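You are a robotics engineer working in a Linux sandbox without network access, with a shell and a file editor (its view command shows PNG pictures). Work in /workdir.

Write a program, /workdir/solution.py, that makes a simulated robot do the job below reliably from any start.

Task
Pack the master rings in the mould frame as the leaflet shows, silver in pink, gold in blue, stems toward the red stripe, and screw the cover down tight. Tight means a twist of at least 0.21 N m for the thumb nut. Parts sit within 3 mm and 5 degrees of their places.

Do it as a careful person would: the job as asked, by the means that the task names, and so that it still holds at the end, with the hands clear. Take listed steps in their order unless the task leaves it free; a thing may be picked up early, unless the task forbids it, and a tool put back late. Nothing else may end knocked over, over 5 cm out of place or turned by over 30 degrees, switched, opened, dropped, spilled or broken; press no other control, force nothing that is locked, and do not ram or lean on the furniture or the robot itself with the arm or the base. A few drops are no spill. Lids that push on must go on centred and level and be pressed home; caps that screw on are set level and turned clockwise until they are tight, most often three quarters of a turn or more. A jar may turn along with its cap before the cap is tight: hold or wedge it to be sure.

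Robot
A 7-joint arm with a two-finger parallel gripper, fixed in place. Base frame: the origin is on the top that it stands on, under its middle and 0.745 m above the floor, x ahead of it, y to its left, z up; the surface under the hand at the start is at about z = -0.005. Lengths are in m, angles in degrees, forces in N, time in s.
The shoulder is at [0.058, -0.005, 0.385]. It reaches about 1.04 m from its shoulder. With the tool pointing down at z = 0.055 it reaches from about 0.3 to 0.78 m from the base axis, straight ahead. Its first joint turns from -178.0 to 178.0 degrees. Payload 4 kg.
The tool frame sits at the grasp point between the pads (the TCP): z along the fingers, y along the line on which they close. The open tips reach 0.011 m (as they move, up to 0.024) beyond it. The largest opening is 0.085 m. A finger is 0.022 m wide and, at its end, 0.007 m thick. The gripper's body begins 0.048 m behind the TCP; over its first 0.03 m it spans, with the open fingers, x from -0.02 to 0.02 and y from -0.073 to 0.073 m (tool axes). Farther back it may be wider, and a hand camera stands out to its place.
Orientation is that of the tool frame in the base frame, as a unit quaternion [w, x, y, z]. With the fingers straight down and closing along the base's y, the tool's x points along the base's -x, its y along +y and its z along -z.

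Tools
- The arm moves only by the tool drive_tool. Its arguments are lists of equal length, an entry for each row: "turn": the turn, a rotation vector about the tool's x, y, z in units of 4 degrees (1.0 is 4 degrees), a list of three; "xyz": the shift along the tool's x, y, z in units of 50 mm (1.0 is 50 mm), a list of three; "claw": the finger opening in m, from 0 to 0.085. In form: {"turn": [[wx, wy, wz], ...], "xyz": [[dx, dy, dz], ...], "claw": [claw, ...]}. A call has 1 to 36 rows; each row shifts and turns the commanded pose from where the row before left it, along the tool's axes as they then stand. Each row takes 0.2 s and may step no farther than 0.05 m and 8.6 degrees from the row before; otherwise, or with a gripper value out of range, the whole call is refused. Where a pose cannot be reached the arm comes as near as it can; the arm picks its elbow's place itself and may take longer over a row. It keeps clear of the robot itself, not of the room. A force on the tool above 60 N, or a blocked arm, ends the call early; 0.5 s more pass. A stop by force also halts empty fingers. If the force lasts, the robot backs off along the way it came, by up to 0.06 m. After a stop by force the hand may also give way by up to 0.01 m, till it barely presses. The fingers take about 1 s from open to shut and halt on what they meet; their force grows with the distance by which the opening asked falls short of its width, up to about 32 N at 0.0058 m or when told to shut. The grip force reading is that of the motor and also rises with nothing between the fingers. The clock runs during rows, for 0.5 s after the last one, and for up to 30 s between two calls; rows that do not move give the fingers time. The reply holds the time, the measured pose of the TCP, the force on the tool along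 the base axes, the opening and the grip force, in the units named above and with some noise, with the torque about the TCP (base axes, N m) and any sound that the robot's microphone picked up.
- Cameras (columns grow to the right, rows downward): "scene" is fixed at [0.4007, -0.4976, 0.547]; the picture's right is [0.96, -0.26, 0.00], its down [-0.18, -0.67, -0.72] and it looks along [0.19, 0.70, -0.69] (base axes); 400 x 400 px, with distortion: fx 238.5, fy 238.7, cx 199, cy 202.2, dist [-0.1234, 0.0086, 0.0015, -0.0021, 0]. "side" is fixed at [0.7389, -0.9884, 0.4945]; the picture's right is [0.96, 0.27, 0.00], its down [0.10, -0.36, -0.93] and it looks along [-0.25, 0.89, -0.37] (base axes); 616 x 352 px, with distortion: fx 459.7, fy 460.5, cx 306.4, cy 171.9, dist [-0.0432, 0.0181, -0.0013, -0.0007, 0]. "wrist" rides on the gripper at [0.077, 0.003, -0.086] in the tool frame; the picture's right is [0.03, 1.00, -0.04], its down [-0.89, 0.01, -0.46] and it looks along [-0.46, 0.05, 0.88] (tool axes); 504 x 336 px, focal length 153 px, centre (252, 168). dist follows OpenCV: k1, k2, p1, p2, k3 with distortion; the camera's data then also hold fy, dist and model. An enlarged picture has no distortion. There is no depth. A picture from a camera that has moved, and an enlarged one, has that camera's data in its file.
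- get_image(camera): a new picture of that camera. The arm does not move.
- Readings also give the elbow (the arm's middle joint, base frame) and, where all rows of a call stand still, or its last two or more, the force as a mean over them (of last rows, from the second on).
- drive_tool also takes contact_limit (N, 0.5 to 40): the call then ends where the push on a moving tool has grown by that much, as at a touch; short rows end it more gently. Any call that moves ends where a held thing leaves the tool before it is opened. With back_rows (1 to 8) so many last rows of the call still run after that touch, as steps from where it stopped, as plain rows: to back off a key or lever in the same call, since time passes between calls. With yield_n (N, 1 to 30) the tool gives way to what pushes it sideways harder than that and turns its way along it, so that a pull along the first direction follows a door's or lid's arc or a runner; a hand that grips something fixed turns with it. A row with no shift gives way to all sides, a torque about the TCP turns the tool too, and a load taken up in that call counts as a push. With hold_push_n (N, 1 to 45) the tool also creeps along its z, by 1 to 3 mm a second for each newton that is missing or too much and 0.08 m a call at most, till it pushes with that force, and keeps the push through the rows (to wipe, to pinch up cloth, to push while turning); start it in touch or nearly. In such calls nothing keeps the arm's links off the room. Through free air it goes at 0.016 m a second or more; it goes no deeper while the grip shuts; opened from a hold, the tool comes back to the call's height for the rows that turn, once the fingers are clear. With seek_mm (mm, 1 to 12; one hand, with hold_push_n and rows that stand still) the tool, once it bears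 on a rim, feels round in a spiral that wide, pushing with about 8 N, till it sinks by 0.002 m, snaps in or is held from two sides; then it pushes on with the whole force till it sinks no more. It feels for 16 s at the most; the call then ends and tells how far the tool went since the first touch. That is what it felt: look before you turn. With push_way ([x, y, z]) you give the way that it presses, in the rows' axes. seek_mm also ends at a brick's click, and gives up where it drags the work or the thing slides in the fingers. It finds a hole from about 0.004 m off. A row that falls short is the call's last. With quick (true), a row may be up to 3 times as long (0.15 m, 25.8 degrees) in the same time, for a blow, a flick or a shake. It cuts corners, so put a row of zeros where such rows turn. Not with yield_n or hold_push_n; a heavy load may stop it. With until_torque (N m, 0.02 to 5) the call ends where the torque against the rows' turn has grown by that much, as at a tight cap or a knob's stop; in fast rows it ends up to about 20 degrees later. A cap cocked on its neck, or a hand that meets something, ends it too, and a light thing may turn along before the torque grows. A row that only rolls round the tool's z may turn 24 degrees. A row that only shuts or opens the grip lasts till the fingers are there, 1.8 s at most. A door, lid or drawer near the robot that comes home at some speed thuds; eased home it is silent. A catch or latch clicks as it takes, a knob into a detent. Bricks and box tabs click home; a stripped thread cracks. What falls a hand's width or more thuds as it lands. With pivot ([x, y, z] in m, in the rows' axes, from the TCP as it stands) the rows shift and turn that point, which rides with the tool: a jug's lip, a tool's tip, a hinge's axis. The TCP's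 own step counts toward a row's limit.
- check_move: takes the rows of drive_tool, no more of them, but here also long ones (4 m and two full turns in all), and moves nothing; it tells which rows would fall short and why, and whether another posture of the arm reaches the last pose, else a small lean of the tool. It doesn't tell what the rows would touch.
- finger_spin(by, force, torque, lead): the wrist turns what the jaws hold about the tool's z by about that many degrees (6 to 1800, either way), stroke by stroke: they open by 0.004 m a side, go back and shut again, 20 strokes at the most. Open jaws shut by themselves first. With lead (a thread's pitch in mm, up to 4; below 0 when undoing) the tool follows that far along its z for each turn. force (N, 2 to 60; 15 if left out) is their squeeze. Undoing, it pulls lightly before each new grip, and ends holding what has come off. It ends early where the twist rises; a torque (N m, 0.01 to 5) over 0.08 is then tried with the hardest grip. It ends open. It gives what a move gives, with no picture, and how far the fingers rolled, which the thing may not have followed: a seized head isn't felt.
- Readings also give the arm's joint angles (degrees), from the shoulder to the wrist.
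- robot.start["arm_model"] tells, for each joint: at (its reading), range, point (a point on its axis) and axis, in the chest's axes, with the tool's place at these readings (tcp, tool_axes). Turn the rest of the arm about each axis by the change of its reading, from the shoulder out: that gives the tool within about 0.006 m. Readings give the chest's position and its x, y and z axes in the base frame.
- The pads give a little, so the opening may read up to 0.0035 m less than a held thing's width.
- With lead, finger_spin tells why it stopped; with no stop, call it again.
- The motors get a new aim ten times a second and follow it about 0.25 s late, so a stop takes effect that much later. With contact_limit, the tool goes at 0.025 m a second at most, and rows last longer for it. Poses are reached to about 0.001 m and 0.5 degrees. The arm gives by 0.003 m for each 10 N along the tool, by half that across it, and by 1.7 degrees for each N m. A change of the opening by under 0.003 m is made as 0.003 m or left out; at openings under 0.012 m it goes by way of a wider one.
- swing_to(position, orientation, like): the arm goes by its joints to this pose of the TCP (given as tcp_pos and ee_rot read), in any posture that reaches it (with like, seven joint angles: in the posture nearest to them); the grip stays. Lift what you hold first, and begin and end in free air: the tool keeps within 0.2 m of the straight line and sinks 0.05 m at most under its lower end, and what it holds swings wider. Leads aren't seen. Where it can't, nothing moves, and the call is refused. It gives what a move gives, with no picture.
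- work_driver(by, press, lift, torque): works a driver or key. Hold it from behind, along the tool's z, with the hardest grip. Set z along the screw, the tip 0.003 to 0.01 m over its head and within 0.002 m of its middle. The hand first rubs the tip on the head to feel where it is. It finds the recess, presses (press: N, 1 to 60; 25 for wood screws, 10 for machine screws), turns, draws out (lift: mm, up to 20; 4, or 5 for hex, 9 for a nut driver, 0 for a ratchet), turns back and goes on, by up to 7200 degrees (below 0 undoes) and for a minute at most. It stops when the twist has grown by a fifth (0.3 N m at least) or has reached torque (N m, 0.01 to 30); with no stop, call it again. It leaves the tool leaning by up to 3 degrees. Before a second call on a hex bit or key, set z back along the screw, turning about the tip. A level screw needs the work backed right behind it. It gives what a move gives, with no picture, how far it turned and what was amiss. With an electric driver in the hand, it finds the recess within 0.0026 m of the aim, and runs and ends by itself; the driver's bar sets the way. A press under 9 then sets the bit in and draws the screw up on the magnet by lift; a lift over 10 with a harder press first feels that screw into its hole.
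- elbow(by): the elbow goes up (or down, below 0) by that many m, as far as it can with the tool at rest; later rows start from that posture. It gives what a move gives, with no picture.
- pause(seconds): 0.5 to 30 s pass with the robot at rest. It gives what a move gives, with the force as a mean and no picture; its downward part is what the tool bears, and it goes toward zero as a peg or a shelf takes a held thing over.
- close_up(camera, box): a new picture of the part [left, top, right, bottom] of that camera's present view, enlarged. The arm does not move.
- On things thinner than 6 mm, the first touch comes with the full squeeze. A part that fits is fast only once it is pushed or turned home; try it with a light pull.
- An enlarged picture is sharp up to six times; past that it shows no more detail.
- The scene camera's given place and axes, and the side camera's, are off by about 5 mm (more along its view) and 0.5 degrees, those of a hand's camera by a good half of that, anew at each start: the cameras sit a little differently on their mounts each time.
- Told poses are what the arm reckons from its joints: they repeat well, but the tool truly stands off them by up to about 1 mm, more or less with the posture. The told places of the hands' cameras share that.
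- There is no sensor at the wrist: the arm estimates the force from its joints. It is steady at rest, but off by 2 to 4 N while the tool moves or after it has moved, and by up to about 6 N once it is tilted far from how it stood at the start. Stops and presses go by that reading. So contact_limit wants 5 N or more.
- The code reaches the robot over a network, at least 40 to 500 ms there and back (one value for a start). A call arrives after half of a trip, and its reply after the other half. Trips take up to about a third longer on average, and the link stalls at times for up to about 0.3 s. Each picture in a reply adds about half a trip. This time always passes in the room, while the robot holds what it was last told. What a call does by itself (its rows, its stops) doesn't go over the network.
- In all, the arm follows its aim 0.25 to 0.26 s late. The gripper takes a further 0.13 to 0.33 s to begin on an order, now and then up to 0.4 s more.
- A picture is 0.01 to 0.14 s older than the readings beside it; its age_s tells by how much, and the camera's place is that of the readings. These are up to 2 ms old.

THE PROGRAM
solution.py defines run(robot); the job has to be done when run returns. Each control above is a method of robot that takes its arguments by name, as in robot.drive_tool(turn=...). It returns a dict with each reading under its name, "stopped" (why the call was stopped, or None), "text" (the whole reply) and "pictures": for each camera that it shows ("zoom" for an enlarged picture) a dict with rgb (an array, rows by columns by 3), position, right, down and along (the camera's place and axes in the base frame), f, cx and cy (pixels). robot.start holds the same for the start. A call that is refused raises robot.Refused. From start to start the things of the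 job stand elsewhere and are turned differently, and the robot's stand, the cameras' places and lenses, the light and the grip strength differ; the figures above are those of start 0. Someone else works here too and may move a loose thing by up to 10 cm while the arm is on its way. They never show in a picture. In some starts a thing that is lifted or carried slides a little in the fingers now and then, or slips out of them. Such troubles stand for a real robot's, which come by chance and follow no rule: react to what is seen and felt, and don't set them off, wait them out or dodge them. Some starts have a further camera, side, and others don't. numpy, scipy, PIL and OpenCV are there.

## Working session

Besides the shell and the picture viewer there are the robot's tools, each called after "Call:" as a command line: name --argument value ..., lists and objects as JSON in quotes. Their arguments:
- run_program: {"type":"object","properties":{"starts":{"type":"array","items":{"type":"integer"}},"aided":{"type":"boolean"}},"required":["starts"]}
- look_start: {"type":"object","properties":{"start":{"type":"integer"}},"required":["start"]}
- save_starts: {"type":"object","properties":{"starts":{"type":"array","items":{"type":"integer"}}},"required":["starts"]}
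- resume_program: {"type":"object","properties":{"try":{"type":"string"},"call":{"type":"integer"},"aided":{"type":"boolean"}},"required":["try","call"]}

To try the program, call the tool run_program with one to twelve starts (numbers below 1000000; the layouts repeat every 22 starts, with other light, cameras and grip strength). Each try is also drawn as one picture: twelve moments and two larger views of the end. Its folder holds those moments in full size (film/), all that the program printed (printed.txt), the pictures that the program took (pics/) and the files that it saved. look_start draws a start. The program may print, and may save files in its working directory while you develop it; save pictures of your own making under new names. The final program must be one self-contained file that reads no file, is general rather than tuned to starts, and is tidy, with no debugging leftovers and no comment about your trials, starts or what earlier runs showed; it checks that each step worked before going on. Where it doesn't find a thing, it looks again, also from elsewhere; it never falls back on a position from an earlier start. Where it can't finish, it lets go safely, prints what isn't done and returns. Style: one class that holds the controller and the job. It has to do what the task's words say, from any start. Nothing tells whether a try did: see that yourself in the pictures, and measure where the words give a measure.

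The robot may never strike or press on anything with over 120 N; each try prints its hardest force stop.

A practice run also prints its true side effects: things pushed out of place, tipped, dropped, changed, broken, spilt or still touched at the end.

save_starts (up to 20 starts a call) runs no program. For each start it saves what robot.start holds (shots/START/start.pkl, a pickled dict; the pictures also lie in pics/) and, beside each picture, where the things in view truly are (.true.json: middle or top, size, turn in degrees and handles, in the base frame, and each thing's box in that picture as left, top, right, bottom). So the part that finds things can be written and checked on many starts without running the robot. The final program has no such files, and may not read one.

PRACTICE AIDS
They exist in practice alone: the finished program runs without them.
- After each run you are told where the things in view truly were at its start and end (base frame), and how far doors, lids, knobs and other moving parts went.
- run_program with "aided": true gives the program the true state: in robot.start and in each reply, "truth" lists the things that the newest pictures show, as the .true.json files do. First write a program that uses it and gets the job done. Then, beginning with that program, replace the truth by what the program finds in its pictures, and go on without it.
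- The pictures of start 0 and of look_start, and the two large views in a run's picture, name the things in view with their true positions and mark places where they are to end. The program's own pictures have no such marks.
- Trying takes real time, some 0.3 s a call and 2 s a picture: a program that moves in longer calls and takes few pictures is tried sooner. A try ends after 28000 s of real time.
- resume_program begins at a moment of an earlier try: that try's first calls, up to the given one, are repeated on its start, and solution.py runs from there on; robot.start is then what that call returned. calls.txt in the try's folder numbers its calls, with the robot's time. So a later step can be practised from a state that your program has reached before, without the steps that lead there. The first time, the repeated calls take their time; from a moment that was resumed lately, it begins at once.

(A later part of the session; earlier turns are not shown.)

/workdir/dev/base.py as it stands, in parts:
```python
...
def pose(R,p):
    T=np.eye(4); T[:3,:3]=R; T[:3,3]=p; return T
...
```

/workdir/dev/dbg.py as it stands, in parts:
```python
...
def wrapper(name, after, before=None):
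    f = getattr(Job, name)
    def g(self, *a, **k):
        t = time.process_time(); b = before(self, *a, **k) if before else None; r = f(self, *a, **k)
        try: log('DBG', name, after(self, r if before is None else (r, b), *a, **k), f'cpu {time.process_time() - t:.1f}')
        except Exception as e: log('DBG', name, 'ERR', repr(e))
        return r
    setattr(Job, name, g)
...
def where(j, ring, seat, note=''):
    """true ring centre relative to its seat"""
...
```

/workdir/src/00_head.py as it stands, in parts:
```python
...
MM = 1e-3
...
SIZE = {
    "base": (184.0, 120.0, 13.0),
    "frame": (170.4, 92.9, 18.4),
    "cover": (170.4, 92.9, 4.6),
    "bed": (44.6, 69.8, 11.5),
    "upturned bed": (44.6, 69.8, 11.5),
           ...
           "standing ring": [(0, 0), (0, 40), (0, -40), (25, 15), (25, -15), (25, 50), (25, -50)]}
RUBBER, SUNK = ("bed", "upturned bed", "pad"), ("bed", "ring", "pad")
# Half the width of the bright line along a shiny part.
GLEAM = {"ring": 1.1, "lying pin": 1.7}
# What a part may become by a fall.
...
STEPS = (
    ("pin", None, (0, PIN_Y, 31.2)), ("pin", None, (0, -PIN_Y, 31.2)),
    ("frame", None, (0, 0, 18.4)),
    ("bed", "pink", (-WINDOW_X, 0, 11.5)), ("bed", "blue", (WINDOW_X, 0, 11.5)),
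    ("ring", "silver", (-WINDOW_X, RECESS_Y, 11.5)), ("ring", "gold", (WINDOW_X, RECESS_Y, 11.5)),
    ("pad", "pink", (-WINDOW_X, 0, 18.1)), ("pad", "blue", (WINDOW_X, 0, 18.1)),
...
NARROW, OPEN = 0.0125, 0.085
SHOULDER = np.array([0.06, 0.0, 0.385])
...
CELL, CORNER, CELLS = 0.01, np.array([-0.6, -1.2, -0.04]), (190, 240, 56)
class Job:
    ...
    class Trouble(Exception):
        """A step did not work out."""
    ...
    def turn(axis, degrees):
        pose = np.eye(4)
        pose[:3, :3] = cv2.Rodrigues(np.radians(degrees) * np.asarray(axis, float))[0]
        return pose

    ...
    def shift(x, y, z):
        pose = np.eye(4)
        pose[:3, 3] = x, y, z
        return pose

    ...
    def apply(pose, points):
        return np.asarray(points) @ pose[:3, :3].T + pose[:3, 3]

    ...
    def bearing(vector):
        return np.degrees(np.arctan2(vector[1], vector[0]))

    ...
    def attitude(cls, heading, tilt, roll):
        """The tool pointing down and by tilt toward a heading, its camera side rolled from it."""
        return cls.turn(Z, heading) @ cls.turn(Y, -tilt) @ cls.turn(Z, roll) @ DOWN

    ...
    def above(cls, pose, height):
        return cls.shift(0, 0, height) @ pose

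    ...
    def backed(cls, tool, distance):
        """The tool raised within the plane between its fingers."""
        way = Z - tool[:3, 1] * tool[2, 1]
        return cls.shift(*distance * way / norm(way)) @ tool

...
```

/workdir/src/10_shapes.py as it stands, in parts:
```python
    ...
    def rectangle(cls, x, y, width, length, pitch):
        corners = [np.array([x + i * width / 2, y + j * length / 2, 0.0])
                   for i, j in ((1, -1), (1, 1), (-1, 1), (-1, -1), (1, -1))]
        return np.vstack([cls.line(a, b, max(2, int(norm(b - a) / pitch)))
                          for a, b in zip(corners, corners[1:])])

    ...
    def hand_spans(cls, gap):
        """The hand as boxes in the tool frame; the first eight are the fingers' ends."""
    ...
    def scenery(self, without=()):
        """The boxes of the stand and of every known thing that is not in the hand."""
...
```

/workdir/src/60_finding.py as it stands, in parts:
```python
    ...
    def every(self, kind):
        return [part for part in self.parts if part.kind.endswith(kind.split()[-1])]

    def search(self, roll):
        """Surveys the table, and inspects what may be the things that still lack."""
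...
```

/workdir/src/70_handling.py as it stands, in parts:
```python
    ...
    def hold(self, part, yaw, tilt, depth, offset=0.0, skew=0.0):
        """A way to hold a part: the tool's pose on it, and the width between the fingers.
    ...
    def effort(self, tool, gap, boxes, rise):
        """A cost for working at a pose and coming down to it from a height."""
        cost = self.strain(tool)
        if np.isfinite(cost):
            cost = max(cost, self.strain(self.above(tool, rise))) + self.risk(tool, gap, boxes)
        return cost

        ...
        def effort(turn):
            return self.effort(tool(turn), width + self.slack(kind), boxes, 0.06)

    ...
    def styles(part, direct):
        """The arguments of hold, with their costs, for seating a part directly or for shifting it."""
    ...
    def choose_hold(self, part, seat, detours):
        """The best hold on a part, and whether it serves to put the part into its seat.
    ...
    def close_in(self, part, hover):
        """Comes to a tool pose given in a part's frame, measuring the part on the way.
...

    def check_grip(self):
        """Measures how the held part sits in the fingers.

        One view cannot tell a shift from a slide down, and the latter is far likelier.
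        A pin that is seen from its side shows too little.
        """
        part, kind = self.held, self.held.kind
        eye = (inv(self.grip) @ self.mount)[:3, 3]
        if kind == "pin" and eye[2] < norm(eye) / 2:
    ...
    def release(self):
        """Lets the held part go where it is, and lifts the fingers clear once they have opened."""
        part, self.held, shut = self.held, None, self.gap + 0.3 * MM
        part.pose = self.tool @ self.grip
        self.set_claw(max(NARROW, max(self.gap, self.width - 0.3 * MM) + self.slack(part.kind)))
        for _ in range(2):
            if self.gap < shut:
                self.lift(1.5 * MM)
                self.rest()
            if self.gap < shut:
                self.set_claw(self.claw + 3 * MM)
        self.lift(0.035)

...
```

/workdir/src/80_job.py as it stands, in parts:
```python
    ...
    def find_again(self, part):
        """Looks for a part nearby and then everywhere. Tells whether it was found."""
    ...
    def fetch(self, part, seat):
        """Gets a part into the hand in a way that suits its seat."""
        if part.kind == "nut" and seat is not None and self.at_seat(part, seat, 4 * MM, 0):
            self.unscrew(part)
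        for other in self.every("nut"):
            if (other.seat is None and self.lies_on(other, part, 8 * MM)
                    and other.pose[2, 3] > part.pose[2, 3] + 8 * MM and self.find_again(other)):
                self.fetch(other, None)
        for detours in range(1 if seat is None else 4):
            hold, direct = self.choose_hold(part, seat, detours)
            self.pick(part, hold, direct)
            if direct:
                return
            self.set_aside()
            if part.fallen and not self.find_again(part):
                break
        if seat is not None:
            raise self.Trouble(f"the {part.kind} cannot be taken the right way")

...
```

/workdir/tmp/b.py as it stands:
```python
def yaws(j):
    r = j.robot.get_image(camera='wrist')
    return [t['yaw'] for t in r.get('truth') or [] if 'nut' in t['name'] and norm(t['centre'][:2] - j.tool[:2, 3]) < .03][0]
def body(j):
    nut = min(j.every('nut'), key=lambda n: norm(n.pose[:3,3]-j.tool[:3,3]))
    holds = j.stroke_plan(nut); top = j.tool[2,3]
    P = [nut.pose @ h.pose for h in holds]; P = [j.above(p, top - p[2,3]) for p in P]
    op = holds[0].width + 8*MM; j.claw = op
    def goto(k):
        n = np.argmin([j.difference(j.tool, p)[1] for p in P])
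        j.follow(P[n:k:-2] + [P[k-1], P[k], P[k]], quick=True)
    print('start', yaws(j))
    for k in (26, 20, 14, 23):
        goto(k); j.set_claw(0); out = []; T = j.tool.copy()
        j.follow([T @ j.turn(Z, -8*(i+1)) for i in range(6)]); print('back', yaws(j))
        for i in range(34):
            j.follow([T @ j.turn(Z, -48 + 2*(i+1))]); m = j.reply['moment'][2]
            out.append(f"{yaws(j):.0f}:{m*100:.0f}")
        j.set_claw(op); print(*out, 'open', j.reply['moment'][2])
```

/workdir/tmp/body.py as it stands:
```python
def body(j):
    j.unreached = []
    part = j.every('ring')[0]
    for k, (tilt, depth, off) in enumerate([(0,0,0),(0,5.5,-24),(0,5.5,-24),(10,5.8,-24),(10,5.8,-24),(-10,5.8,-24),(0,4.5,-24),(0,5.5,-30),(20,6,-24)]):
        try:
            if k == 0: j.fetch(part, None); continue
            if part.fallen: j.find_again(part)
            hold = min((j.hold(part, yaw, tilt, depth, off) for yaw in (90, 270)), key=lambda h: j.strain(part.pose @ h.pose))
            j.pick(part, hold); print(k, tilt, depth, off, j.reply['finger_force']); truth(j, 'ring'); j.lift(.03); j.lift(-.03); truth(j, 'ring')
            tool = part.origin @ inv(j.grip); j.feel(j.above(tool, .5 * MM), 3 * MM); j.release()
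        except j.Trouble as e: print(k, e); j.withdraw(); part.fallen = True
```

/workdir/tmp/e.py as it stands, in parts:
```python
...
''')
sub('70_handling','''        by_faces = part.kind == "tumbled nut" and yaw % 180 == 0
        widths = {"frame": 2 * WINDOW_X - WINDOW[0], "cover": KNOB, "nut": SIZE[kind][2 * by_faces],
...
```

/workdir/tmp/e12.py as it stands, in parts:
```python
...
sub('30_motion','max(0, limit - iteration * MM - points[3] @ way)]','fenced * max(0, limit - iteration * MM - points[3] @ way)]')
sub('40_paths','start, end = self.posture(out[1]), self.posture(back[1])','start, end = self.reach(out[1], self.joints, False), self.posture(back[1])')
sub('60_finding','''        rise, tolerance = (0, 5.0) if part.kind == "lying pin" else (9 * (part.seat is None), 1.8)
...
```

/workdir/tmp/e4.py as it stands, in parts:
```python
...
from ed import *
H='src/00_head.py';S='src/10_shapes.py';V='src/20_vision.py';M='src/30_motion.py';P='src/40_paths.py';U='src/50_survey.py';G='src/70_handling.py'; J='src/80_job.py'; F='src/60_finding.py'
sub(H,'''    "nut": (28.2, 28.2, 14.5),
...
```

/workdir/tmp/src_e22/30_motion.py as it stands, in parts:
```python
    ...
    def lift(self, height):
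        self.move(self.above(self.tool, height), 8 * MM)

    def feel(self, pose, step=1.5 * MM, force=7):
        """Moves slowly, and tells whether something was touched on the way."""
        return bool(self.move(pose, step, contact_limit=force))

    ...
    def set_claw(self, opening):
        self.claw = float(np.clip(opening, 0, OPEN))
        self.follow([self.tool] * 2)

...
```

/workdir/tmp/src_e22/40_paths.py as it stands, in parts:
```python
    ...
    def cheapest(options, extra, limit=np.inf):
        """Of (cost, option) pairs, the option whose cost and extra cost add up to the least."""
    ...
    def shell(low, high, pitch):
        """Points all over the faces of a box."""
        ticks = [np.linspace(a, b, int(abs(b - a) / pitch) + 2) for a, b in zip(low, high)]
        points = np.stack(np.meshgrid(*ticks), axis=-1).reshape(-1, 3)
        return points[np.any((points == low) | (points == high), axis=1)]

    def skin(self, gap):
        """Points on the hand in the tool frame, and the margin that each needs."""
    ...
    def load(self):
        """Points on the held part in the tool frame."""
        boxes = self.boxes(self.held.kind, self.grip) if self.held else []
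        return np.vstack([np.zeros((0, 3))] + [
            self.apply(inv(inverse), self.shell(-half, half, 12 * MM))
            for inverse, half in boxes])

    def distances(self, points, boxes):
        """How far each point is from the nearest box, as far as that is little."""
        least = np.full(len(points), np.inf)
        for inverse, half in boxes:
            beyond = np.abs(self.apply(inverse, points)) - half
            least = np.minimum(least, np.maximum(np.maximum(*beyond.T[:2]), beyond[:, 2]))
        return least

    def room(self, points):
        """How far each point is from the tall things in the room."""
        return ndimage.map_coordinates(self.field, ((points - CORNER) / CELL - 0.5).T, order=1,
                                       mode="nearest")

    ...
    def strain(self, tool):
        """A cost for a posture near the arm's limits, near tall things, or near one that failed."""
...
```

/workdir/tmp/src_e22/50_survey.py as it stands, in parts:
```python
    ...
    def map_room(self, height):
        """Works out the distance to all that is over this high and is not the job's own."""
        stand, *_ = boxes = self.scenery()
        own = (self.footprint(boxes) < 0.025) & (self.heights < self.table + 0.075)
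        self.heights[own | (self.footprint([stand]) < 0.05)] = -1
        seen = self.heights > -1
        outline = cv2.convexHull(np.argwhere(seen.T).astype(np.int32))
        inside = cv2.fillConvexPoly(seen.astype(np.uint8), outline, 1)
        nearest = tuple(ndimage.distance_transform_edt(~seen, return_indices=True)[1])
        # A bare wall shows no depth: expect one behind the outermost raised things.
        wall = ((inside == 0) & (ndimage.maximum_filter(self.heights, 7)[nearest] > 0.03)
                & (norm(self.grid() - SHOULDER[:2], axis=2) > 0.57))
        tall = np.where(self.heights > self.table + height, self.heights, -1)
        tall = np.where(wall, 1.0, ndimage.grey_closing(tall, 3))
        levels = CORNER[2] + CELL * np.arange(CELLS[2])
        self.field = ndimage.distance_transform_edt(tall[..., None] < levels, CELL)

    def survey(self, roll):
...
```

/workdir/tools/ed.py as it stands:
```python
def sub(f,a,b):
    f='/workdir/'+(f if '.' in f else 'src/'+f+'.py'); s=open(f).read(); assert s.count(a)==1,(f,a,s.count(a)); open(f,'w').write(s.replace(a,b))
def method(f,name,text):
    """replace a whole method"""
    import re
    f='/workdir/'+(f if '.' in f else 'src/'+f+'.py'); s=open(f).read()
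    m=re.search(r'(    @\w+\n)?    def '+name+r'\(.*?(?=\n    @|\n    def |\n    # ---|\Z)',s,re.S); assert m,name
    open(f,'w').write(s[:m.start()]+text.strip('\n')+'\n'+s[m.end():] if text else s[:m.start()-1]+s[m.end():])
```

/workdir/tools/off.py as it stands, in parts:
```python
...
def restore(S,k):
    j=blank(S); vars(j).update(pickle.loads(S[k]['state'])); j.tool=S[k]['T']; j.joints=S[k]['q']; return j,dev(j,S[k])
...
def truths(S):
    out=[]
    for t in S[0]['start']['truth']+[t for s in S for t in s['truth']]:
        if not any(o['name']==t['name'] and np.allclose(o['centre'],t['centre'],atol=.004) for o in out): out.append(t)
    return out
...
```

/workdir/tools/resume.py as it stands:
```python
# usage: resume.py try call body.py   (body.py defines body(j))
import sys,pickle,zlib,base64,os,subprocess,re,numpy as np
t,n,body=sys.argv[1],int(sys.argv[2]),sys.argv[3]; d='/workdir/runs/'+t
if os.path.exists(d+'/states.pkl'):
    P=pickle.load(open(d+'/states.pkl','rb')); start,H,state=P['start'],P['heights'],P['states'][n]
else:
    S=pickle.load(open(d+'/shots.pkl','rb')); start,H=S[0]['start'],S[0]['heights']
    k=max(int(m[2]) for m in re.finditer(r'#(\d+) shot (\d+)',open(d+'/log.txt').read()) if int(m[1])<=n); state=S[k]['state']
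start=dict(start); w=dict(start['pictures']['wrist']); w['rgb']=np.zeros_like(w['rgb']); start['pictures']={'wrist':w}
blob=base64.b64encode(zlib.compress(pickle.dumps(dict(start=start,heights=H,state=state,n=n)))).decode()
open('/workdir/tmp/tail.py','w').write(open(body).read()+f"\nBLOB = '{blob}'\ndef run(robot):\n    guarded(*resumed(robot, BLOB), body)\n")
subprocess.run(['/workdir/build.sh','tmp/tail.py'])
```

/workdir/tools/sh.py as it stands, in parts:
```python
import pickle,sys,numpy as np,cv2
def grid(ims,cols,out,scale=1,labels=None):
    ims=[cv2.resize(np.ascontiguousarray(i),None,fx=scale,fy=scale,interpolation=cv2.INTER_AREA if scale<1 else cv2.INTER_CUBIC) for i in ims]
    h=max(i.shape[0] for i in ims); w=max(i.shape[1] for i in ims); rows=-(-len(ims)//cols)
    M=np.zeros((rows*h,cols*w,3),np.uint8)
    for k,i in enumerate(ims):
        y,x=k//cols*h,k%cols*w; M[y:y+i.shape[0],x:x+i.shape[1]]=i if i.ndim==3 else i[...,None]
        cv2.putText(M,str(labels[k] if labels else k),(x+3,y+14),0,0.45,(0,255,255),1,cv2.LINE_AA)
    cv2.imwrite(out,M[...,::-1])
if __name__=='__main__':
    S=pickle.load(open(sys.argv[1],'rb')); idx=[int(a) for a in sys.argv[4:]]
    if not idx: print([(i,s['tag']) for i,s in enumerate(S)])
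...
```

```bash
cd /workdir; export OMP_NUM_THREADS=1; cat > tmp/t.py <<'EOF'
import sys,re; sys.path.insert(0,'/workdir/tools')
from off import *
import os
for r in ('046_start81','063_start103','075_start125'):
    f=f'/workdir/runs/{r}/shots.pkl'
    if not os.path.exists(f): print(r,'none'); continue
    S=pickle.load(open(f,'rb'))
    print(r,[(t['centre'],t['size'],t['yaw']) for t in truths(S) if t['name']=='leaflet'][:3])
j,v=restore(S,123); j.heights=S[0]['heights']; j.map_room(.03)
part=[p for p in j.parts if p.kind=='bed' and p.colour=='blue'][0]
s=np.linspace(0,1,80)[:,None]
edge=np.array([.43,.6215,-.007])*(1-s)+s*np.array([.585,.6215,.254])
board=np.vstack([edge-[0,y,0] for y in np.arange(0,.2,.005)])
wedge=np.vstack([board*[1,1,f] for f in np.linspace(0,1,40)])
from scipy.spatial import cKDTree
tb,tw=cKDTree(board),cKDTree(wedge)
pts0=np.vstack([j.shell(*sp,.005) for sp in j.hand_spans(.085)])
for skew in (0,-8,-15,-25,-35,-45,-55,-65):
    row=[]
    for tilt in (25,30,35,40,45,50,55,60):
        h=j.hold(part,180,tilt,9,0,skew); tool=part.pose@h.pose
        st=j.strain(tool)
        P=j.apply(tool,pts0); P2=j.apply(j.backed(tool,.031),pts0); P=np.vstack([P,P2])
        row.append(f'{tb.query(P)[0].min()*1e3:3.0f}/{tw.query(P)[0].min()*1e3:2.0f}/{j.room(P).min()*1e3:2.0f}({st:3.0f})')
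    print(skew,*row)
EOF
python tmp/t.py; grep -il "leaflet" runs/046_start81/* runs/063_start103/* 2>/dev/null; ls runs/063_start103 runs/076_start125/pics
```

```text
046_start81 [([0.524, 0.416, 0.123], [0.413, 0.189, 0.261], -90.0), ([0.414, -0.343, 0.123], [0.413, 0.189, 0.261], -91.0), ([0.53, 0.416, 0.123], [0.413, 0.189, 0.261], -89.0)]
063_start103 [([0.524, 0.416, 0.123], [0.413, 0.189, 0.261], -90.0), ([0.414, -0.343, 0.123], [0.413, 0.189, 0.261], -91.0), ([0.542, 0.391, 0.123], [0.413, 0.189, 0.261], -94.0)]
075_start125 [([0.414, -0.343, 0.123], [0.413, 0.189, 0.261], -91.0), ([0.524, 0.415, 0.123], [0.413, 0.189, 0.261], -90.0), ([0.49, 0.481, 0.123], [0.413, 0.189, 0.261], -122.0)]
0   0/ 0/ 0(  2)   0/ 0/ 0(  0)   0/ 0/ 0(  0)   0/ 0/ 0(  0)   0/ 0/ 0(  1)   0/ 0/ 0(  1)   0/ 0/ 0(  2)   0/ 0/ 0(  5)
-8   1/ 0/ 0(  1)   0/ 0/ 0(  0)   1/ 0/ 0(  0)   0/ 0/ 0(  0)   0/ 0/ 0(  0)   0/ 0/ 0(  0)   0/ 0/ 0(  0)   0/ 0/ 0(  0)
-15   1/ 0/ 0(  1)   0/ 0/ 0(  0)   1/ 0/ 0(  0)   1/ 0/ 0(  0)   1/ 0/ 0(  0)   0/ 0/ 0(  0)   0/ 0/ 0(  0)   1/ 0/ 0(  0)
-25   1/ 0/ 0(  1)   0/ 0/ 0(  0)   0/ 0/ 0(  0)   1/ 0/ 0(  0)   0/ 0/ 0(  0)   0/ 0/ 0(  0)   1/ 0/ 0(  0)   1/ 0/ 0(  0)
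-35   0/ 0/ 0(inf)   1/ 0/ 0(  1)   1/ 0/ 0(  0)   0/ 0/ 0(  0)   1/ 0/ 0(  0)   1/ 0/ 0(  0)   0/ 0/ 0(  0)   1/ 0/ 0(  0)
-45   1/ 0/ 0(inf)   1/ 0/ 0(  2)   1/ 0/ 0(  1)   1/ 0/ 0(  0)   1/ 0/ 0(  0)   1/ 0/ 0(  0)   0/ 0/ 0(  0)   0/ 0/ 0(  0)
-55   1/ 0/ 0(inf)   1/ 0/ 0(inf)   1/ 0/ 0(inf)   1/ 0/ 0(  1)   1/ 0/ 0(  1)   1/ 0/ 0(  0)   0/ 0/ 0(  0)   1/ 0/ 0(  0)
-65   2/ 0/ 0(inf)   2/ 0/ 0(inf)   2/ 0/ 0(inf)   1/ 1/ 0(inf)   1/ 0/ 0(inf)   1/ 1/ 0(inf)   1/ 1/ 0(inf)   1/ 0/ 0(inf)
runs/046_start81/shots.pkl
runs/046_start81/solution.py
runs/046_start81/states.pkl
runs/063_start103/shots.pkl
runs/063_start103/solution.py
runs/063_start103/states.pkl
runs/063_start103:
calls.txt
film
film.png
log.txt
pics
printed.txt
shots.pkl
solution.py
states.pkl

runs/076_start125/pics:
000_scene.json
000_scene.png
000_side.json
000_side.png
000_wrist.json
000_wrist.png
```

View /workdir/runs/076_start125/pics/000_side.png

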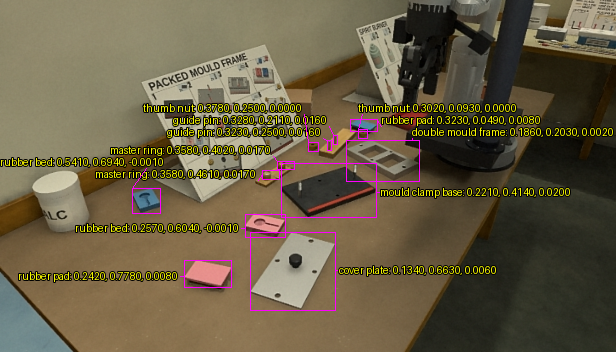

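```bash
cd /workdir; export OMP_NUM_THREADS=1; cat > tools/moved.py <<'EOF'
import sys,re,glob,pickle,numpy as np
OWN={'mould clamp base','double mould frame','cover plate','rubber bed','rubber pad','master ring','guide pin','thumb nut'}
for f in sorted(sum((glob.glob(f'/workdir/runs/{a}*/shots.pkl') for a in sys.argv[1:]),[])):
    try: S=pickle.load(open(f,'rb'))
    except Exception as e: print(f,e); continue
    if len(S)<150: continue
    seen={}; out={}
    for k,s in enumerate(S):
        for t in s['truth']:
            if t['name'] in OWN: continue
            L=seen.setdefault(t['name'],[])
            d=[np.linalg.norm(np.subtract(t['centre'],o['centre'])) for o in L]
            if k<75 and (not d or min(d)>.02): L.append(t); continue
            if not d: L.append(t); continue
            o=L[int(np.argmin(d))]
            if .003<min(d)<.25: out.setdefault(t['name'],[k,0])[1]=round(min(d)*1e3)
    n=int(re.search(r'start(\d+)',f)[1])
    print(f.split('/')[-2],'L',n%22,out); del S
EOF
time python tools/moved.py 06 07
```

```text
060_start100 L 12 {}
060_start101 L 13 {}
060_start89 L 1 {}
060_start90 L 2 {}
060_start98 L 10 {}
060_start99 L 11 {}
063_start102 L 14 {}
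063_start103 L 15 {'leaflet': [128, 40]}
063_start91 L 3 {}
063_start92 L 4 {}
063_start96 L 8 {}
063_start97 L 9 {}
064_start103 L 15 {}
065_start103 L 15 {}
066_start104 L 16 {'scrap tray': [386, 5]}
066_start105 L 17 {'pin block': [130, 16]}
066_start106 L 18 {'ring rest': [254, 3]}
066_start107 L 19 {'leaflet': [518, 9]}
066_start93 L 5 {}
066_start94 L 6 {}
068_start96 L 8 {}
069_start105 L 17 {}
069_start106 L 18 {'ring rest': [192, 3], 'wooden block': [243, 10]}
069_start107 L 19 {'pin block': [136, 3]}
069_start110 L 0 {'ring rest': [125, 7], 'wooden block': [132, 4]}
069_start94 L 6 {}
070_start111 L 1 {}
070_start112 L 2 {}
070_start113 L 3 {'ring rest': [124, 4]}
070_start114 L 4 {}
070_start115 L 5 {}
070_start116 L 6 {}
073_start117 L 7 {}
073_start118 L 8 {}
073_start119 L 9 {}
073_start120 L 10 {}
073_start121 L 11 {'ring rest': [254, 4]}
073_start122 L 12 {}
074_start101 L 13 {}
074_start118 L 8 {}
074_start119 L 9 {}
074_start121 L 11 {}
075_start119 L 9 {}
075_start123 L 13 {}
075_start124 L 14 {}
075_start125 L 15 {'ring rest': [124, 64], 'leaflet': [124, 53], 'pin block': [141, 37], 'wooden block': [197, 5]}
075_start126 L 16 {}
075_start127 L 17 {}
real	0m9.396s
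user	0m1.376s
sys	0m2.465s
```

```bash
cd /workdir; export OMP_NUM_THREADS=1; cat > tmp/t3.py <<'EOF'
import sys,re; sys.path.insert(0,'/workdir/tools')
from off import *
done=set()
for f in sorted(glob.glob('/workdir/runs/0[67]*/shots.pkl'))[::-1]:
    n=int(re.search(r'start(\d+)',f)[1])
    if n%22 in done: continue
    S=pickle.load(open(f,'rb'))
    if len(S)<150 or not any('take_stock' in s['who'] for s in S): continue
    done.add(n%22)
    ks=[k for k,s in enumerate(S) if 'close_in/sight' in s['who'] and 'close_in/sight' in S[k-1]['who']]
    j,_=restore(S,ks[0]); j.heights=S[0]['heights']; j.map_room(.03)
    out=[]
    for k in ks:
        tool=j.backed(S[k]['T'],-.03); P=j.apply(tool,j.skin(S[k]['gap'])[0]); r=j.room(P).min()
        if r<.03:
            st=pickle.loads(S[k]['state']); p=min(st['parts'],key=lambda p:norm(p.pose[:2,3]-tool[:2,3]))
            out.append(f"{'pick' if 'pick' in S[k]['who'] else 'put'}:{p.kind}:{r*1e3:.0f}")
    print(n%22,f.split('/')[-2],*out[:10]); del S
EOF
python tmp/t3.py; grep -n "def probe" -A32 src/60_finding.py
```

```text
17 075_start127 pick:bed:13 pick:ring:30 pick:nut:23
16 075_start126 pick:nut:17
15 075_start125 pick:bed:0 pick:bed:0
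14 075_start124
13 075_start123 pick:pad:24 pick:pad:18 pick:nut:23
9 075_start119 pick:bed:25
12 073_start122 pick:bed:9
11 073_start121 pick:bed:30 pick:bed:26 pick:nut:26
10 073_start120 pick:bed:9
8 073_start118 pick:bed:24
7 073_start117 pick:ring:27
6 070_start116 pick:bed:0 pick:bed:30 pick:nut:11
5 070_start115 pick:nut:25
4 070_start114
3 070_start113 pick:ring:30 pick:ring:29
2 070_start112 pick:bed:28 pick:ring:25
1 070_start111
0 069_start110 pick:bed:11 pick:bed:24
19 069_start107 pick:lying pin:0 pick:lying pin:2 pick:lying pin:3
18 069_start106 pick:pad:30 pick:nut:22
216:    def probe(self, pose, home=False):
217-        """Feels for a face with the shut fingers, and returns its height over pose.
218-
219-        With home, a face that stands high is pressed and rubbed in circles till it sinks in.
220-        """
221-        boxes, options = self.scenery(self.every("ring") + self.every("pad") + self.every("bed")), []
222-        for yaw, tilt in itertools.product(range(0, 360, 90), range(-20, 21, 4)):
223-            tool = pose @ self.attitude(yaw, tilt, 0) @ self.shift(0, 0, -self.tip(0))
224-            tool = self.above(tool, 0.011 * np.sin(np.radians(abs(tilt))))
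225-            options.append((abs(tilt) / 2 + self.difference(self.tool, tool)[1] / 200, tool))
226-        tool = self.cheapest(options, lambda tool: self.effort(self.above(tool, 4 * MM), 0, boxes, 0.05))
227-        if tool is None:
228-            raise self.Trouble("the mould is out of reach")
229-        self.travel(self.above(tool, 0.04))
230-        self.set_claw(0)
231-        self.feel(self.above(tool, 0.012), 5 * MM, 12)
232-        heights = [np.inf]
233-        for attempt in range(5):
234-            self.feel(self.above(tool, -0.012), 1 * MM, 6)
235-            self.rest()
236-            heights.append(self.tool[2, 3] - tool[2, 3])
237-            if heights[-1] < SEATED if home else abs(heights[-1] - heights[-2]) < 0.5 * MM:
238-                break
239-            if home and 0 < attempt < 4:
240-                self.follow([self.tool] * 3, hold_push_n=12, seek_mm=5)
241-            self.lift(4 * MM)
242-        self.lift(0.04)
243-        return heights[-1] if home else np.mean(heights[-2:])
244-
245-    def gather(self, kind, poses, radius):
246-        """Inspects poses until no part of a kind lacks."""
247-        for pose in poses:
248-            part = self.new_part(kind, pose)
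```

```bash
cd /workdir; export OMP_NUM_THREADS=1; cp -r src tmp/src_e23; cat tools/ed.py | head -30; python - <<'EOF'
import sys; sys.path.insert(0,'tools')
from ed import *
sub('70_handling','''    def check_grip(self):''','''    def drag_plan(self, part):
        """Where the shut fingers start and end to draw a part into the open by its leading edge."""
        boxes, (width, length, _) = self.scenery([part]), SIZE[part.kind]
        outline = self.apply(part.pose, self.rectangle(0, 0, width, length, 10)[:, :3] * self.unit)
        spots = self.apply(part.pose, self.rectangle(0, 0, width - 16, length - 16, 5)[:, :3] * self.unit)
        middle, options = part.pose[:3, 3], []
        for direction in range(0, 360, 30):
            way = 0.1 * self.turn(Z, direction)[:3, 0]
            spot = max(spots, key=lambda spot: way @ (spot - middle) / norm(spot - middle))
            path = np.vstack([outline + share * way for share in (0.25, 0.5, 0.75, 1)])
            if min(self.distances(path, boxes).min(), self.room(path).min()) < 0.01:
                continue
            cost = 100 * (max(0, 0.12 - self.room(middle[None] + way)[0])
                          + max(0, abs(norm((middle + way - SHOULDER)[:2]) - 0.5) - 0.15))
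            for heading, tilt, roll in itertools.product(range(-45, 46, 15), range(0, 51, 10), (0, 60, -60)):
                tool = self.attitude(self.bearing(middle - SHOULDER) + heading, tilt, roll)
                skin = self.apply(tool, self.skin(0)[0])
                tool[:3, 3] = spot - skin[skin[:, 2] < skin[:, 2].min() + MM].mean(axis=0)
                options.append((cost + tilt / 10 + abs(roll) / 60, (tool, self.shift(*way) @ tool)))
        return self.cheapest(options, lambda tools: 2 * max(
            self.effort(self.above(tool, 3 * MM), 0, boxes, 0.04) for tool in tools), 60)

    def drag(self, part):
        """Draws a flat part out from beside a tall thing. Tells whether there was a way to."""
        plan = self.drag_plan(part)
        if plan is None:
            return False
        start, end = inv(part.pose) @ plan
        self.set_claw(0)
        self.close_in(part, self.above(start, 0.03))
        if not self.feel(self.above(part.pose @ start, -8 * MM), 2 * MM):
            raise self.Trouble(f"the fingers missed the {part.kind}")
        pull = self.shift(*(part.pose @ (end - start))[:3, 3])
        self.feel(pull @ self.tool, 5 * MM, 25)
        self.lift(0.035)
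        self.set_claw(OPEN)
        part.pose = pull @ part.pose
        return True

    def check_grip(self):''')
EOF
cat > tmp/t.py <<'EOF'
import sys,re; sys.path.insert(0,'/workdir/tools')
from off import *
from scipy.spatial import cKDTree
def boards(S):
    out=[]
    for t in truths(S[:70]):
        if t['name']!='leaflet': continue
        a=np.radians(t['yaw']); R=np.array([[np.cos(a),-np.sin(a),0],[np.sin(a),np.cos(a),0],[0,0,1]])
        P=np.array([[x,-.094+s*.155,-.13+s*.261] for x in np.linspace(-.2065,.2065,100) for s in np.linspace(0,1,80)])
        out.append(P@R.T+t['centre'])
    return cKDTree(np.vstack(out))
for run in ('075_start125','063_start103','070_start116','073_start122','073_start120','069_start110','075_start127'):
    S=pickle.load(open(f'/workdir/runs/{run}/shots.pkl','rb')); B=boards(S)
    k=[k for k,s in enumerate(S) if len(pickle.loads(s['state'])['steps'])==9][0]
    j,v=restore(S,k); j.heights=S[0]['heights']; j.map_room(.03); del S
    for part in j.every('bed'):
        seat=j.shift(*np.multiply([s for s in STEPS if s[:2]==('bed',part.colour)][0][2],j.unit))
        h,d=j.choose_hold(part,seat,0); tool=part.pose@h.pose; P=j.apply(tool,j.skin(h.opening)[0])
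        if j.room(P).min()>.02: continue
        print(run,part.colour,part.pose[:3,3],h.side,d,tool[:3,2],'room',round(j.room(P).min()*1e3),'true',round(B.query(P)[0].min()*1e3),P[j.room(P).argmin()])
        t=time.time(); plan=j.drag_plan(part)
        if plan is None: print('   no plan'); continue
        a,b=plan; P=j.apply(a,j.skin(0)[0])
        print('    drag',a[:3,3],(b-a)[:3,3],a[:3,2],a[:3,0],'room',round(j.room(P).min()*1e3),'true',round(B.query(P)[0].min()*1e3),'strain',j.strain(a),j.strain(b),f'{time.time()-t:.1f}s')
        part.pose=j.shift(*(b-a)[:3,3])@part.pose
        h,d=j.choose_hold(part,seat,0); tool=part.pose@h.pose; P=j.apply(tool,j.skin(h.opening)[0])
        print('    then',h.side,d,tool[:3,2],'room',round(j.room(P).min()*1e3),'true',round(B.query(P)[0].min()*1e3))
EOF
python tmp/t.py
```

```text
def sub(f,a,b):
    f='/workdir/'+(f if '.' in f else 'src/'+f+'.py'); s=open(f).read(); assert s.count(a)==1,(f,a,s.count(a)); open(f,'w').write(s.replace(a,b))
def method(f,name,text):
    """replace a whole method"""
    import re
    f='/workdir/'+(f if '.' in f else 'src/'+f+'.py'); s=open(f).read()
    m=re.search(r'(    @\w+\n)?    def '+name+r'\(.*?(?=\n    @|\n    def |\n    # ---|\Z)',s,re.S); assert m,name
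    open(f,'w').write(s[:m.start()]+text.strip('\n')+'\n'+s[m.end():] if text else s[:m.start()-1]+s[m.end():])
075_start125 blue [0.54  0.694 0.005] (0, 0) False [ 0.185  0.465 -0.866] room 0 true 1 [0.549 0.619 0.088]
   no plan
063_start103 blue [0.54  0.693 0.005] (0, 0) False [ 0.184  0.465 -0.866] room 0 true 1 [0.533 0.625 0.087]
    drag [0.503 0.696 0.031] [-0.1  0.   0. ] [ 0.632  0.115 -0.766] [0.222 0.921 0.321] room 12 true 17 strain 1.0262862544542228 0.0 1.1s
    then (0, 0) False [ 0.061  0.252 -0.966] room 2 true 11
070_start116 pink [0.47  0.434 0.009] (90, -15) True [ 0.  0. -1.] room 0 true 31 [0.487 0.49  0.056]
    drag [0.451 0.428 0.034] [-0.087 -0.05   0.   ] [ 0.082  0.153 -0.985] [0.467 0.867 0.174] room 18 true 52 strain 0.0 0.0 1.2s
    then (90, 15) True [ 0.085 -0.018 -0.996] room 15 true 49
073_start122 blue [0.188 0.425 0.006] (90, 15) True [-0.017  0.085 -0.996] room 10 true 11 [0.244 0.439 0.042]
    drag [0.188 0.399 0.03 ] [-0.  -0.1  0. ] [ 0.  0. -1.] [ 1.    -0.031  0.   ] room 36 true 41 strain 0.0 0.0 0.2s
    then (90, -15) True [ 0.  0. -1.] room 60 true 67
073_start120 blue [0.484 0.272 0.004] (90, -15) True [ 0.086 -0.015 -0.996] room 9 true 39 [0.527 0.256 0.105]
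    drag [0.462 0.266 0.03 ] [-0.087 -0.05   0.   ] [ 0.23   0.253 -0.94 ] [-0.324  0.93   0.171] room 15 true 44 strain 0.0 0.0 1.1s
    then (90, -15) True [ 0.  0. -1.] room 39 true 83
069_start110 pink [0.401 0.32  0.006] (90, 9) False [ 0.073 -0.047 -0.996] room 18 true 37 [0.457 0.313 0.106]
    drag [0.387 0.311 0.032] [-0.087 -0.05   0.   ] [ 0.5   -0.016 -0.866] [ 0.866 -0.028  0.5  ] room 38 true 55 strain 0.0 0.0 0.6s
    then (90, -15) True [ 0.  0. -1.] room 62 true 68
075_start127 pink [0.141 0.497 0.005] (90, -15) True [ 0.232  0.251 -0.94 ] room 11 true 116 [0.081 0.534 0.066]
    drag [0.127 0.474 0.031] [-0.05  -0.087  0.   ] [-0.034  0.34  -0.94 ] [-0.094  0.935  0.342] room 40 true 122 strain 0.0 0.0 0.6s
    then (90, -15) True [ 0.  0. -1.] room 55 true 151
```

```bash
cd /workdir; export OMP_NUM_THREADS=1; python - <<'EOF'
import sys; sys.path.insert(0,'tools')
from ed import *
method('70_handling','drag_plan','''    def cramped(self, part):
        """Whether every hold on a part is out of reach or too near to something tall."""
        for _, style in sorted(self.styles(part, False)):
            hold = self.hold(part, *style)
            tool = part.pose @ hold.pose
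            if self.room(self.apply(tool, self.skin(hold.opening)[0])).min() > 5 * MM and self.strain(tool) < 20:
                return False
        return True

    def drag_plan(self, part):
        """Where the shut fingers start and end to draw a part into the open by its leading edge."""
        boxes, (width, length, _) = self.scenery([part]), SIZE[part.kind]
        outline = self.apply(part.pose, self.rectangle(0, 0, width, length, 10)[:, :3] * self.unit)
        spots = self.apply(part.pose, self.rectangle(0, 0, width - 18, length - 18, 5)[:, :3] * self.unit)
        middle, options = part.pose[:3, 3], []
        for distance, direction in itertools.product((0.08, 0.15), range(0, 360, 20)):
            way = distance * self.turn(Z, direction)[:3, 0]
            spot = spots[np.argmax((spots - middle) @ way / norm(spots - middle, axis=1))]
            path = np.vstack([outline + share * way for share in np.linspace(0.2, 1, 5)])
            space = min(self.distances(path, boxes).min(), self.room(path).min() + CELL)
            cost = 100 * (max(0, 1 - space / 0.02) ** 3 + max(0, 0.15 - self.room(middle[None] + way)[0])
                          + max(0, abs(norm((middle + way - SHOULDER)[:2]) - 0.5) - 0.15))
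            for heading, tilt, roll in itertools.product(range(-45, 46, 15), range(0, 51, 10), (0, 60, -60)):
                tool = self.attitude(self.bearing(middle - SHOULDER) + heading, tilt, roll)
                skin = self.apply(tool, self.skin(0)[0])
                tool[:3, 3] = spot - skin[skin[:, 2] < skin[:, 2].min() + MM].mean(axis=0)
                options.append((cost + tilt / 10 + abs(roll) / 60, (tool, self.shift(*way) @ tool)))
        return self.cheapest(options, lambda tools: 2 * max(
            self.effort(self.above(tool, 3 * MM), 0, boxes, 0.04) for tool in tools), 90)
''')
method('70_handling','drag','''    def drag(self, part):
        """Draws a flat part out from beside a tall thing, if there is a way to."""
        plan = self.drag_plan(part)
        if plan is None:
            return
        start, end = inv(part.pose) @ plan
        self.set_claw(NARROW)
        self.close_in(part, self.above(start, 0.03))
        self.set_claw(0)
        if not self.feel(self.above(part.pose @ start, -8 * MM), 2 * MM):
            raise self.Trouble(f"the fingers missed the {part.kind}")
        pull = self.shift(*(part.pose @ (end - start))[:3, 3])
        self.feel(pull @ self.tool, 5 * MM, 25)
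        self.lift(0.035)
        part.pose = pull @ part.pose
        if not self.find_again(part):
            raise self.Trouble(f"the {part.kind} is lost")
''')
sub('80_job','''        for detours in range(1 if seat is None else 4):
''','''        for _ in range(2):
            if part.kind in FLAT and self.cramped(part):
                self.drag(part)
        for detours in range(1 if seat is None else 4):
''')
sub('00_head','''RUBBER, SUNK = ("bed", "upturned bed", "pad"), ("bed", "ring", "pad")
''','''RUBBER, SUNK = ("bed", "upturned bed", "pad"), ("bed", "ring", "pad")
FLAT = ("frame", "bed", "upturned bed", "cover", "nut")
''')
sub('50_survey','''        levels = CORNER[2] + CELL * np.arange(CELLS[2])
        self.field = ndimage.distance_transform_edt(tall[..., None] < levels, CELL)
''','''        free = tall[..., None] < CORNER[2] + CELL * np.arange(CELLS[2])
        self.field = np.where(free, ndimage.distance_transform_edt(free, CELL),
                              CELL - ndimage.distance_transform_edt(~free, CELL))
''')
sub('40_paths','"""How far each point is from the tall things in the room."""','"""How far each point is from the tall things in the room; below 0 within them."""')
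EOF
python - <<'EOF'
s=open('/workdir/tmp/t.py').read()
s=s.replace("        h,d=j.choose_hold(part,seat,0); tool=part.pose@h.pose; P=j.apply(tool,j.skin(h.opening)[0])\n        if","        t=time.time(); print(run,part.colour,'cramped',j.cramped(part),round(time.time()-t,1))\n        h,d=j.choose_hold(part,seat,0); tool=part.pose@h.pose; P=j.apply(tool,j.skin(h.opening)[0])\n        if")
s=s.replace("print('    then',","print('    then',j.cramped(part),")
open('/workdir/tmp/t.py','w').write(s)
EOF
python tmp/t.py; grep -n "def face" -A45 src/60_finding.py; grep -n "def inspect" -A28 src/60_finding.py;  grep -n "def sight" -A45 src/60_finding.py
```

```text
075_start125 pink cramped False 0.0
075_start125 blue cramped True 0.3
075_start125 blue [0.54  0.694 0.005] (0, 0) False [ 0.252  0.339 -0.906] room -23 true 2 [0.502 0.601 0.059]
    drag [0.504 0.698 0.031] [-0.08  0.    0.  ] [ 0.632  0.115 -0.766] [0.222 0.921 0.321] room 12 true 18 strain 1.1066699493824736 0.0 3.6s
    then True (0, 0) False [ 0.096  0.241 -0.966] room 0 true 4
063_start103 pink cramped False 0.0
063_start103 blue cramped True 0.4
063_start103 blue [0.54  0.693 0.005] (0, 0) False [ 0.252  0.339 -0.906] room -25 true 1 [0.498 0.595 0.074]
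    drag [0.504 0.697 0.031] [-0.15  0.    0.  ] [ 0.632  0.115 -0.766] [0.222 0.921 0.321] room 12 true 16 strain 1.0787795482286442 0.0 3.4s
    then False (0, 0) False [ 0.02   0.172 -0.985] room 26 true 34
070_start116 pink cramped True 0.4
070_start116 pink [0.47  0.434 0.009] (90, 15) True [ 0.  0. -1.] room -4 true 30 [0.478 0.503 0.064]
    drag [0.458 0.429 0.034] [-0.061 -0.051  0.   ] [ 0.166  0.05  -0.985] [0.223 0.971 0.087] room 18 true 54 strain 0.0 0.0 2.9s
    then False (90, -15) True [ 0.  0. -1.] room 12 true 48
070_start116 blue cramped False 0.0
073_start122 blue cramped False 0.0
073_start122 blue [0.188 0.425 0.006] (90, 15) True [-0.017  0.085 -0.996] room 10 true 11 [0.244 0.439 0.042]
    drag [0.176 0.42  0.03 ] [-0.075 -0.027  0.   ] [ 0.  0. -1.] [ 0.958 -0.288  0.   ] room 32 true 38 strain 0.0 0.0 0.5s
    then False (90, -15) True [ 0.  0. -1.] room 69 true 78
073_start122 pink cramped False 0.0
073_start120 blue cramped False 0.0
073_start120 blue [0.484 0.272 0.004] (90, -15) True [ 0.086 -0.015 -0.996] room 9 true 39 [0.527 0.256 0.105]
    drag [0.459 0.258 0.031] [-0.075 -0.027  0.   ] [ 0.476  0.152 -0.866] [ 0.676 -0.693  0.25 ] room 21 true 39 strain 0.0 0.746737496432733 5.2s
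    then False (90, 15) True [ 0.  0. -1.] room 23 true 49
073_start120 pink cramped False 0.0
069_start110 pink cramped False 0.0
069_start110 pink [0.401 0.32  0.006] (90, 9) False [ 0.073 -0.047 -0.996] room 18 true 37 [0.457 0.313 0.106]
    drag [0.377 0.321 0.032] [-0.15  0.    0.  ] [ 0.487  0.114 -0.866] [0.843 0.197 0.5  ] room 44 true 62 strain 0.0 0.0 0.7s
    then False (90, -15) True [ 0.  0. -1.] room 64 true 110
069_start110 blue cramped False 0.0
075_start127 pink cramped False 0.0
075_start127 pink [0.141 0.497 0.005] (90, -15) True [ 0.232  0.251 -0.94 ] room 11 true 116 [0.081 0.534 0.066]
    drag [0.119 0.482 0.031] [-0.115 -0.096  0.   ] [-0.034  0.34  -0.94 ] [-0.094  0.935  0.342] room 37 true 129 strain 0.0 0.0 0.9s
    then False (90, -15) True [ 0.  0. -1.] room 63 true 215
075_start127 blue cramped False 0.0
35:    def face(self, part, attitudes=None, unlike=(), **wishes):
36-        """Goes to a vantage on a part. Tells whether one could be reached."""
37-        for _ in range(3):
38-            tool = self.vantage(part, attitudes, unlike, **wishes)
39-            if tool is None or self.try_travel(tool):
40-                return tool is not None
41-            unlike = [*unlike, tool]
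42-        return False
43-
44-    def sight(self, part, radius):
45-        """Looks for a part within radius of its pose. Returns a view and a pose, or None."""
46-        centre, kind = part.pose[:3, 3], part.kind
47-        view = self.look(self.around(centre, radius + self.extent(kind)))
48-
49-        def fitted(pose, freedom, reaches, bonus):
50-            pose = self.fit([(view, pose)], kind, freedom, part, reaches)
51-            return self.likeness(view, kind, pose, part) + bonus, pose
52-
53-        def ranked():
54-            return sorted(hits, key=lambda hit: -hit[0])
55-
56-        if kind == "lying pin":
57-            hits = self.detect(view, kind, centre, radius, part, most=5)
58-            return (view, self.landed(view, hits[0][1], part)) if hits and hits[0][0] > 0.6 else None
59-        hits = [fitted(part.pose, (3, 3, part.seat is None, 0, 0, 3), (6, 4, 3, 2), 0.03)]
60-        if hits[0][0] < 0.9:
61-            hits += self.detect(view, kind, centre, radius, part, most=5)
62-        if ranked()[0][0] < 0.9 and part.fallen:
63-            for (_, pose), (x, y) in itertools.product(hits[:4], LEANS):
64-                hits.append(fitted(pose @ self.motion((0, 0, 0, x, y, 0)), (9,) * 6,
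65-                                   (12, 8, 6, 4, 3, 2), -0.1))
66-        for score, pose in ranked():
67-            colour = self.rubber_colour(*self.tint(view, kind, pose)) if kind in RUBBER else part.colour
68-            if score > 0.6 and part.colour in (None, colour) and not self.taken(part, view, pose):
69-                part.colour = colour
70-                return view, pose
71-        return None
72-
73-    def landed(self, view, pose, part):
74-        """Moves a part along its line of sight to where it rests on something."""
75-        eye, height = self.eye(view)[:3, 3], SIZE[part.kind][2] * self.unit
76-        levels = self.table + height + np.linspace(0.03, 0, 61)
77-        tops = eye + np.outer((levels - eye[2]) / (pose[2, 3] - eye[2]), pose[:3, 3] - eye)
78-        borne = self.distances(tops - height * Z, self.scenery([part])) < 0
79-        return self.shift(*next(iter(tops[borne]), tops[-1]) - pose[:3, 3]) @ pose
80-
133:    def inspect(self, part, radius, again=False):
134-        """Looks at a part from two sides and measures it. Tells whether it is there."""
135-        sightings, tools = [], [self.tool]
136-        while len(sightings) < 2 and len(tools) < 3 + len(sightings):
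137-            if not self.face(part, None, tools, distance=max(0.2, 2 * (radius + self.extent(part.kind)))):
138-                return False
139-            tools.append(self.tool)
140-            sighting = self.sight(part, radius)
141-            if sighting:
142-                sightings.append(sighting)
143-                self.relocate(part, sighting[1])
144-                radius = 0.02
145-        if len(sightings) < 2 or not self.measure(part, sightings):
146-            return False
147-        if part.kind == "ring":
148-            part.warmth = np.mean([self.tint(view, "ring", part.pose) @ (1, -1) for view, _ in sightings])
149-        elif "nut" in part.kind and abs(part.pose[2, 2]) < 0.95:
150-            part.kind = "tumbled nut"
151-        elif "nut" in part.kind:
152-            head = self.apply(part.pose, -Z * HEAD_HEIGHT * self.unit * (part.pose[2, 2] < 0))
153-            upturned = any(score > 0.7 for view, _ in sightings
154-                           for score, _ in self.detect(view, "upturned nut", head, 0.01, part))
155-            kind = "upturned nut" if upturned else "nut"
156-            if kind != part.kind:
157-                part.kind, part.pose = kind, self.shift(*head)
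158-                return not again and self.inspect(part, radius, True)
159-        return self.plausible(part)
160-
161-    def plausible(self, part):
44:    def sight(self, part, radius):
45-        """Looks for a part within radius of its pose. Returns a view and a pose, or None."""
46-        centre, kind = part.pose[:3, 3], part.kind
47-        view = self.look(self.around(centre, radius + self.extent(kind)))
48-
49-        def fitted(pose, freedom, reaches, bonus):
50-            pose = self.fit([(view, pose)], kind, freedom, part, reaches)
51-            return self.likeness(view, kind, pose, part) + bonus, pose
52-
53-        def ranked():
54-            return sorted(hits, key=lambda hit: -hit[0])
55-
56-        if kind == "lying pin":
57-            hits = self.detect(view, kind, centre, radius, part, most=5)
58-            return (view, self.landed(view, hits[0][1], part)) if hits and hits[0][0] > 0.6 else None
59-        hits = [fitted(part.pose, (3, 3, part.seat is None, 0, 0, 3), (6, 4, 3, 2), 0.03)]
60-        if hits[0][0] < 0.9:
61-            hits += self.detect(view, kind, centre, radius, part, most=5)
62-        if ranked()[0][0] < 0.9 and part.fallen:
63-            for (_, pose), (x, y) in itertools.product(hits[:4], LEANS):
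64-                hits.append(fitted(pose @ self.motion((0, 0, 0, x, y, 0)), (9,) * 6,
65-                                   (12, 8, 6, 4, 3, 2), -0.1))
66-        for score, pose in ranked():
67-            colour = self.rubber_colour(*self.tint(view, kind, pose)) if kind in RUBBER else part.colour
68-            if score > 0.6 and part.colour in (None, colour) and not self.taken(part, view, pose):
69-                part.colour = colour
70-                return view, pose
71-        return None
72-
73-    def landed(self, view, pose, part):
74-        """Moves a part along its line of sight to where it rests on something."""
75-        eye, height = self.eye(view)[:3, 3], SIZE[part.kind][2] * self.unit
76-        levels = self.table + height + np.linspace(0.03, 0, 61)
77-        tops = eye + np.outer((levels - eye[2]) / (pose[2, 3] - eye[2]), pose[:3, 3] - eye)
78-        borne = self.distances(tops - height * Z, self.scenery([part])) < 0
79-        return self.shift(*next(iter(tops[borne]), tops[-1]) - pose[:3, 3]) @ pose
80-
81-    def turns(self, kind, pose):
82-        """The poses in which a part has the same outline."""
83-        step = 15 if kind in ROUND else 360 if kind in KEYED else 180
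84-        return [pose @ self.turn(Z, yaw) for yaw in range(0, 360, step)]
85-
86-    def nearest_turn(self, kind, pose, other):
87-        return min(self.turns(kind, pose), key=lambda turn: self.difference(turn, other)[1])
88-
89-    def off_sight(self, view, pose, part):
```

```bash
cd /workdir; export OMP_NUM_THREADS=1; cat dev/t_next.py; cat >> dev/dbg.py <<'EOF'
wrapper('drag_plan', lambda j, r, part: f"{part.kind} {r and (r[0][:3,3]*1e3, (r[1]-r[0])[:3,3]*1e3, r[0][:3,2])}")
EOF
(echo "STEPS_MORE = 1"; cat dev/t_next.py) > tmp/b.py; python tools/resume.py 075_start125 461 tmp/b.py
```

```text
def body(j):
    """finish the step under way, and a few more"""
    j.unreached = []
    Job.take_stock = lambda self: None
    j.steps = j.steps[:STEPS_MORE]
    j.run()
```

Call:
resume_program --try "075_start125" --call 461 --aided true

```text
start 125: the program ran to its end; ended at 1287 s after 314 calls; force stops 0; side effects: none; picture: runs/077_start125/film.png
truly, at the start (base frame, m): mould clamp base middle [0.221, 0.414, 0.02], turned -113.0 degrees; double mould frame middle [0.186, 0.203, 0.002], turned -17.0 degrees; cover plate middle [0.134, 0.663, 0.006], turned -77.0 degrees; guide pin middle [0.323, 0.25, 0.016], turned 162.0 degrees; rubber bed middle [0.257, 0.604, -0.001], turned -74.0 degrees; master ring middle [0.358, 0.461, 0.017], turned -91.0 degrees; rubber pad middle [0.242, 0.778, 0.008], turned -70.0 degrees; guide pin middle [0.328, 0.211, 0.016], turned 55.0 degrees; rubber bed middle [0.541, 0.694, -0.001], turned -112.0 degrees; master ring middle [0.358, 0.402, 0.017], turned -90.0 degrees; rubber pad middle [0.323, 0.049, 0.008], turned -91.0 degrees; thumb nut middle [0.302, 0.093, 0.0], turned 152.0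 degrees; thumb nut middle [0.378, 0.25, 0.0], turned -71.0 degrees
truly, at the end (base frame, m): mould clamp base middle [0.221, 0.414, 0.02], turned -113.0 degrees; double mould frame middle [0.221, 0.415, 0.016], turned 67.0 degrees; cover plate middle [0.134, 0.663, 0.006], turned -77.0 degrees; guide pin middle [0.256, 0.399, 0.018], turned -113.0 degrees; rubber bed middle [0.234, 0.444, 0.012], turned -113.0 degrees; master ring middle [0.358, 0.461, 0.017], turned -91.0 degrees; rubber pad middle [0.242, 0.778, 0.008], turned -70.0 degrees; guide pin middle [0.186, 0.429, 0.018], turned 123.0 degrees; rubber bed middle [0.209, 0.385, 0.012], turned -113.0 degrees; master ring middle [0.358, 0.402, 0.017], turned -90.0 degrees; rubber pad middle [0.323, 0.049, 0.008], turned -91.0 degrees; thumb nut middle [0.302, 0.093, 0.0], turned 152.0 degrees; thumb nut middle [0.378, 0.25, 0.0], turned -71.0 degrees; ring rest middle [0.372, 0.431, 0.005], turned -90.0 degrees; pin block middle [0.331, 0.186, 0.001], turned -83.0 degrees; leaflet middle [0.535, 0.403, 0.123], turned -92.0 degrees
The mould is packed, and both nuts are tight.
real 339 cpu 50 MB 277
```

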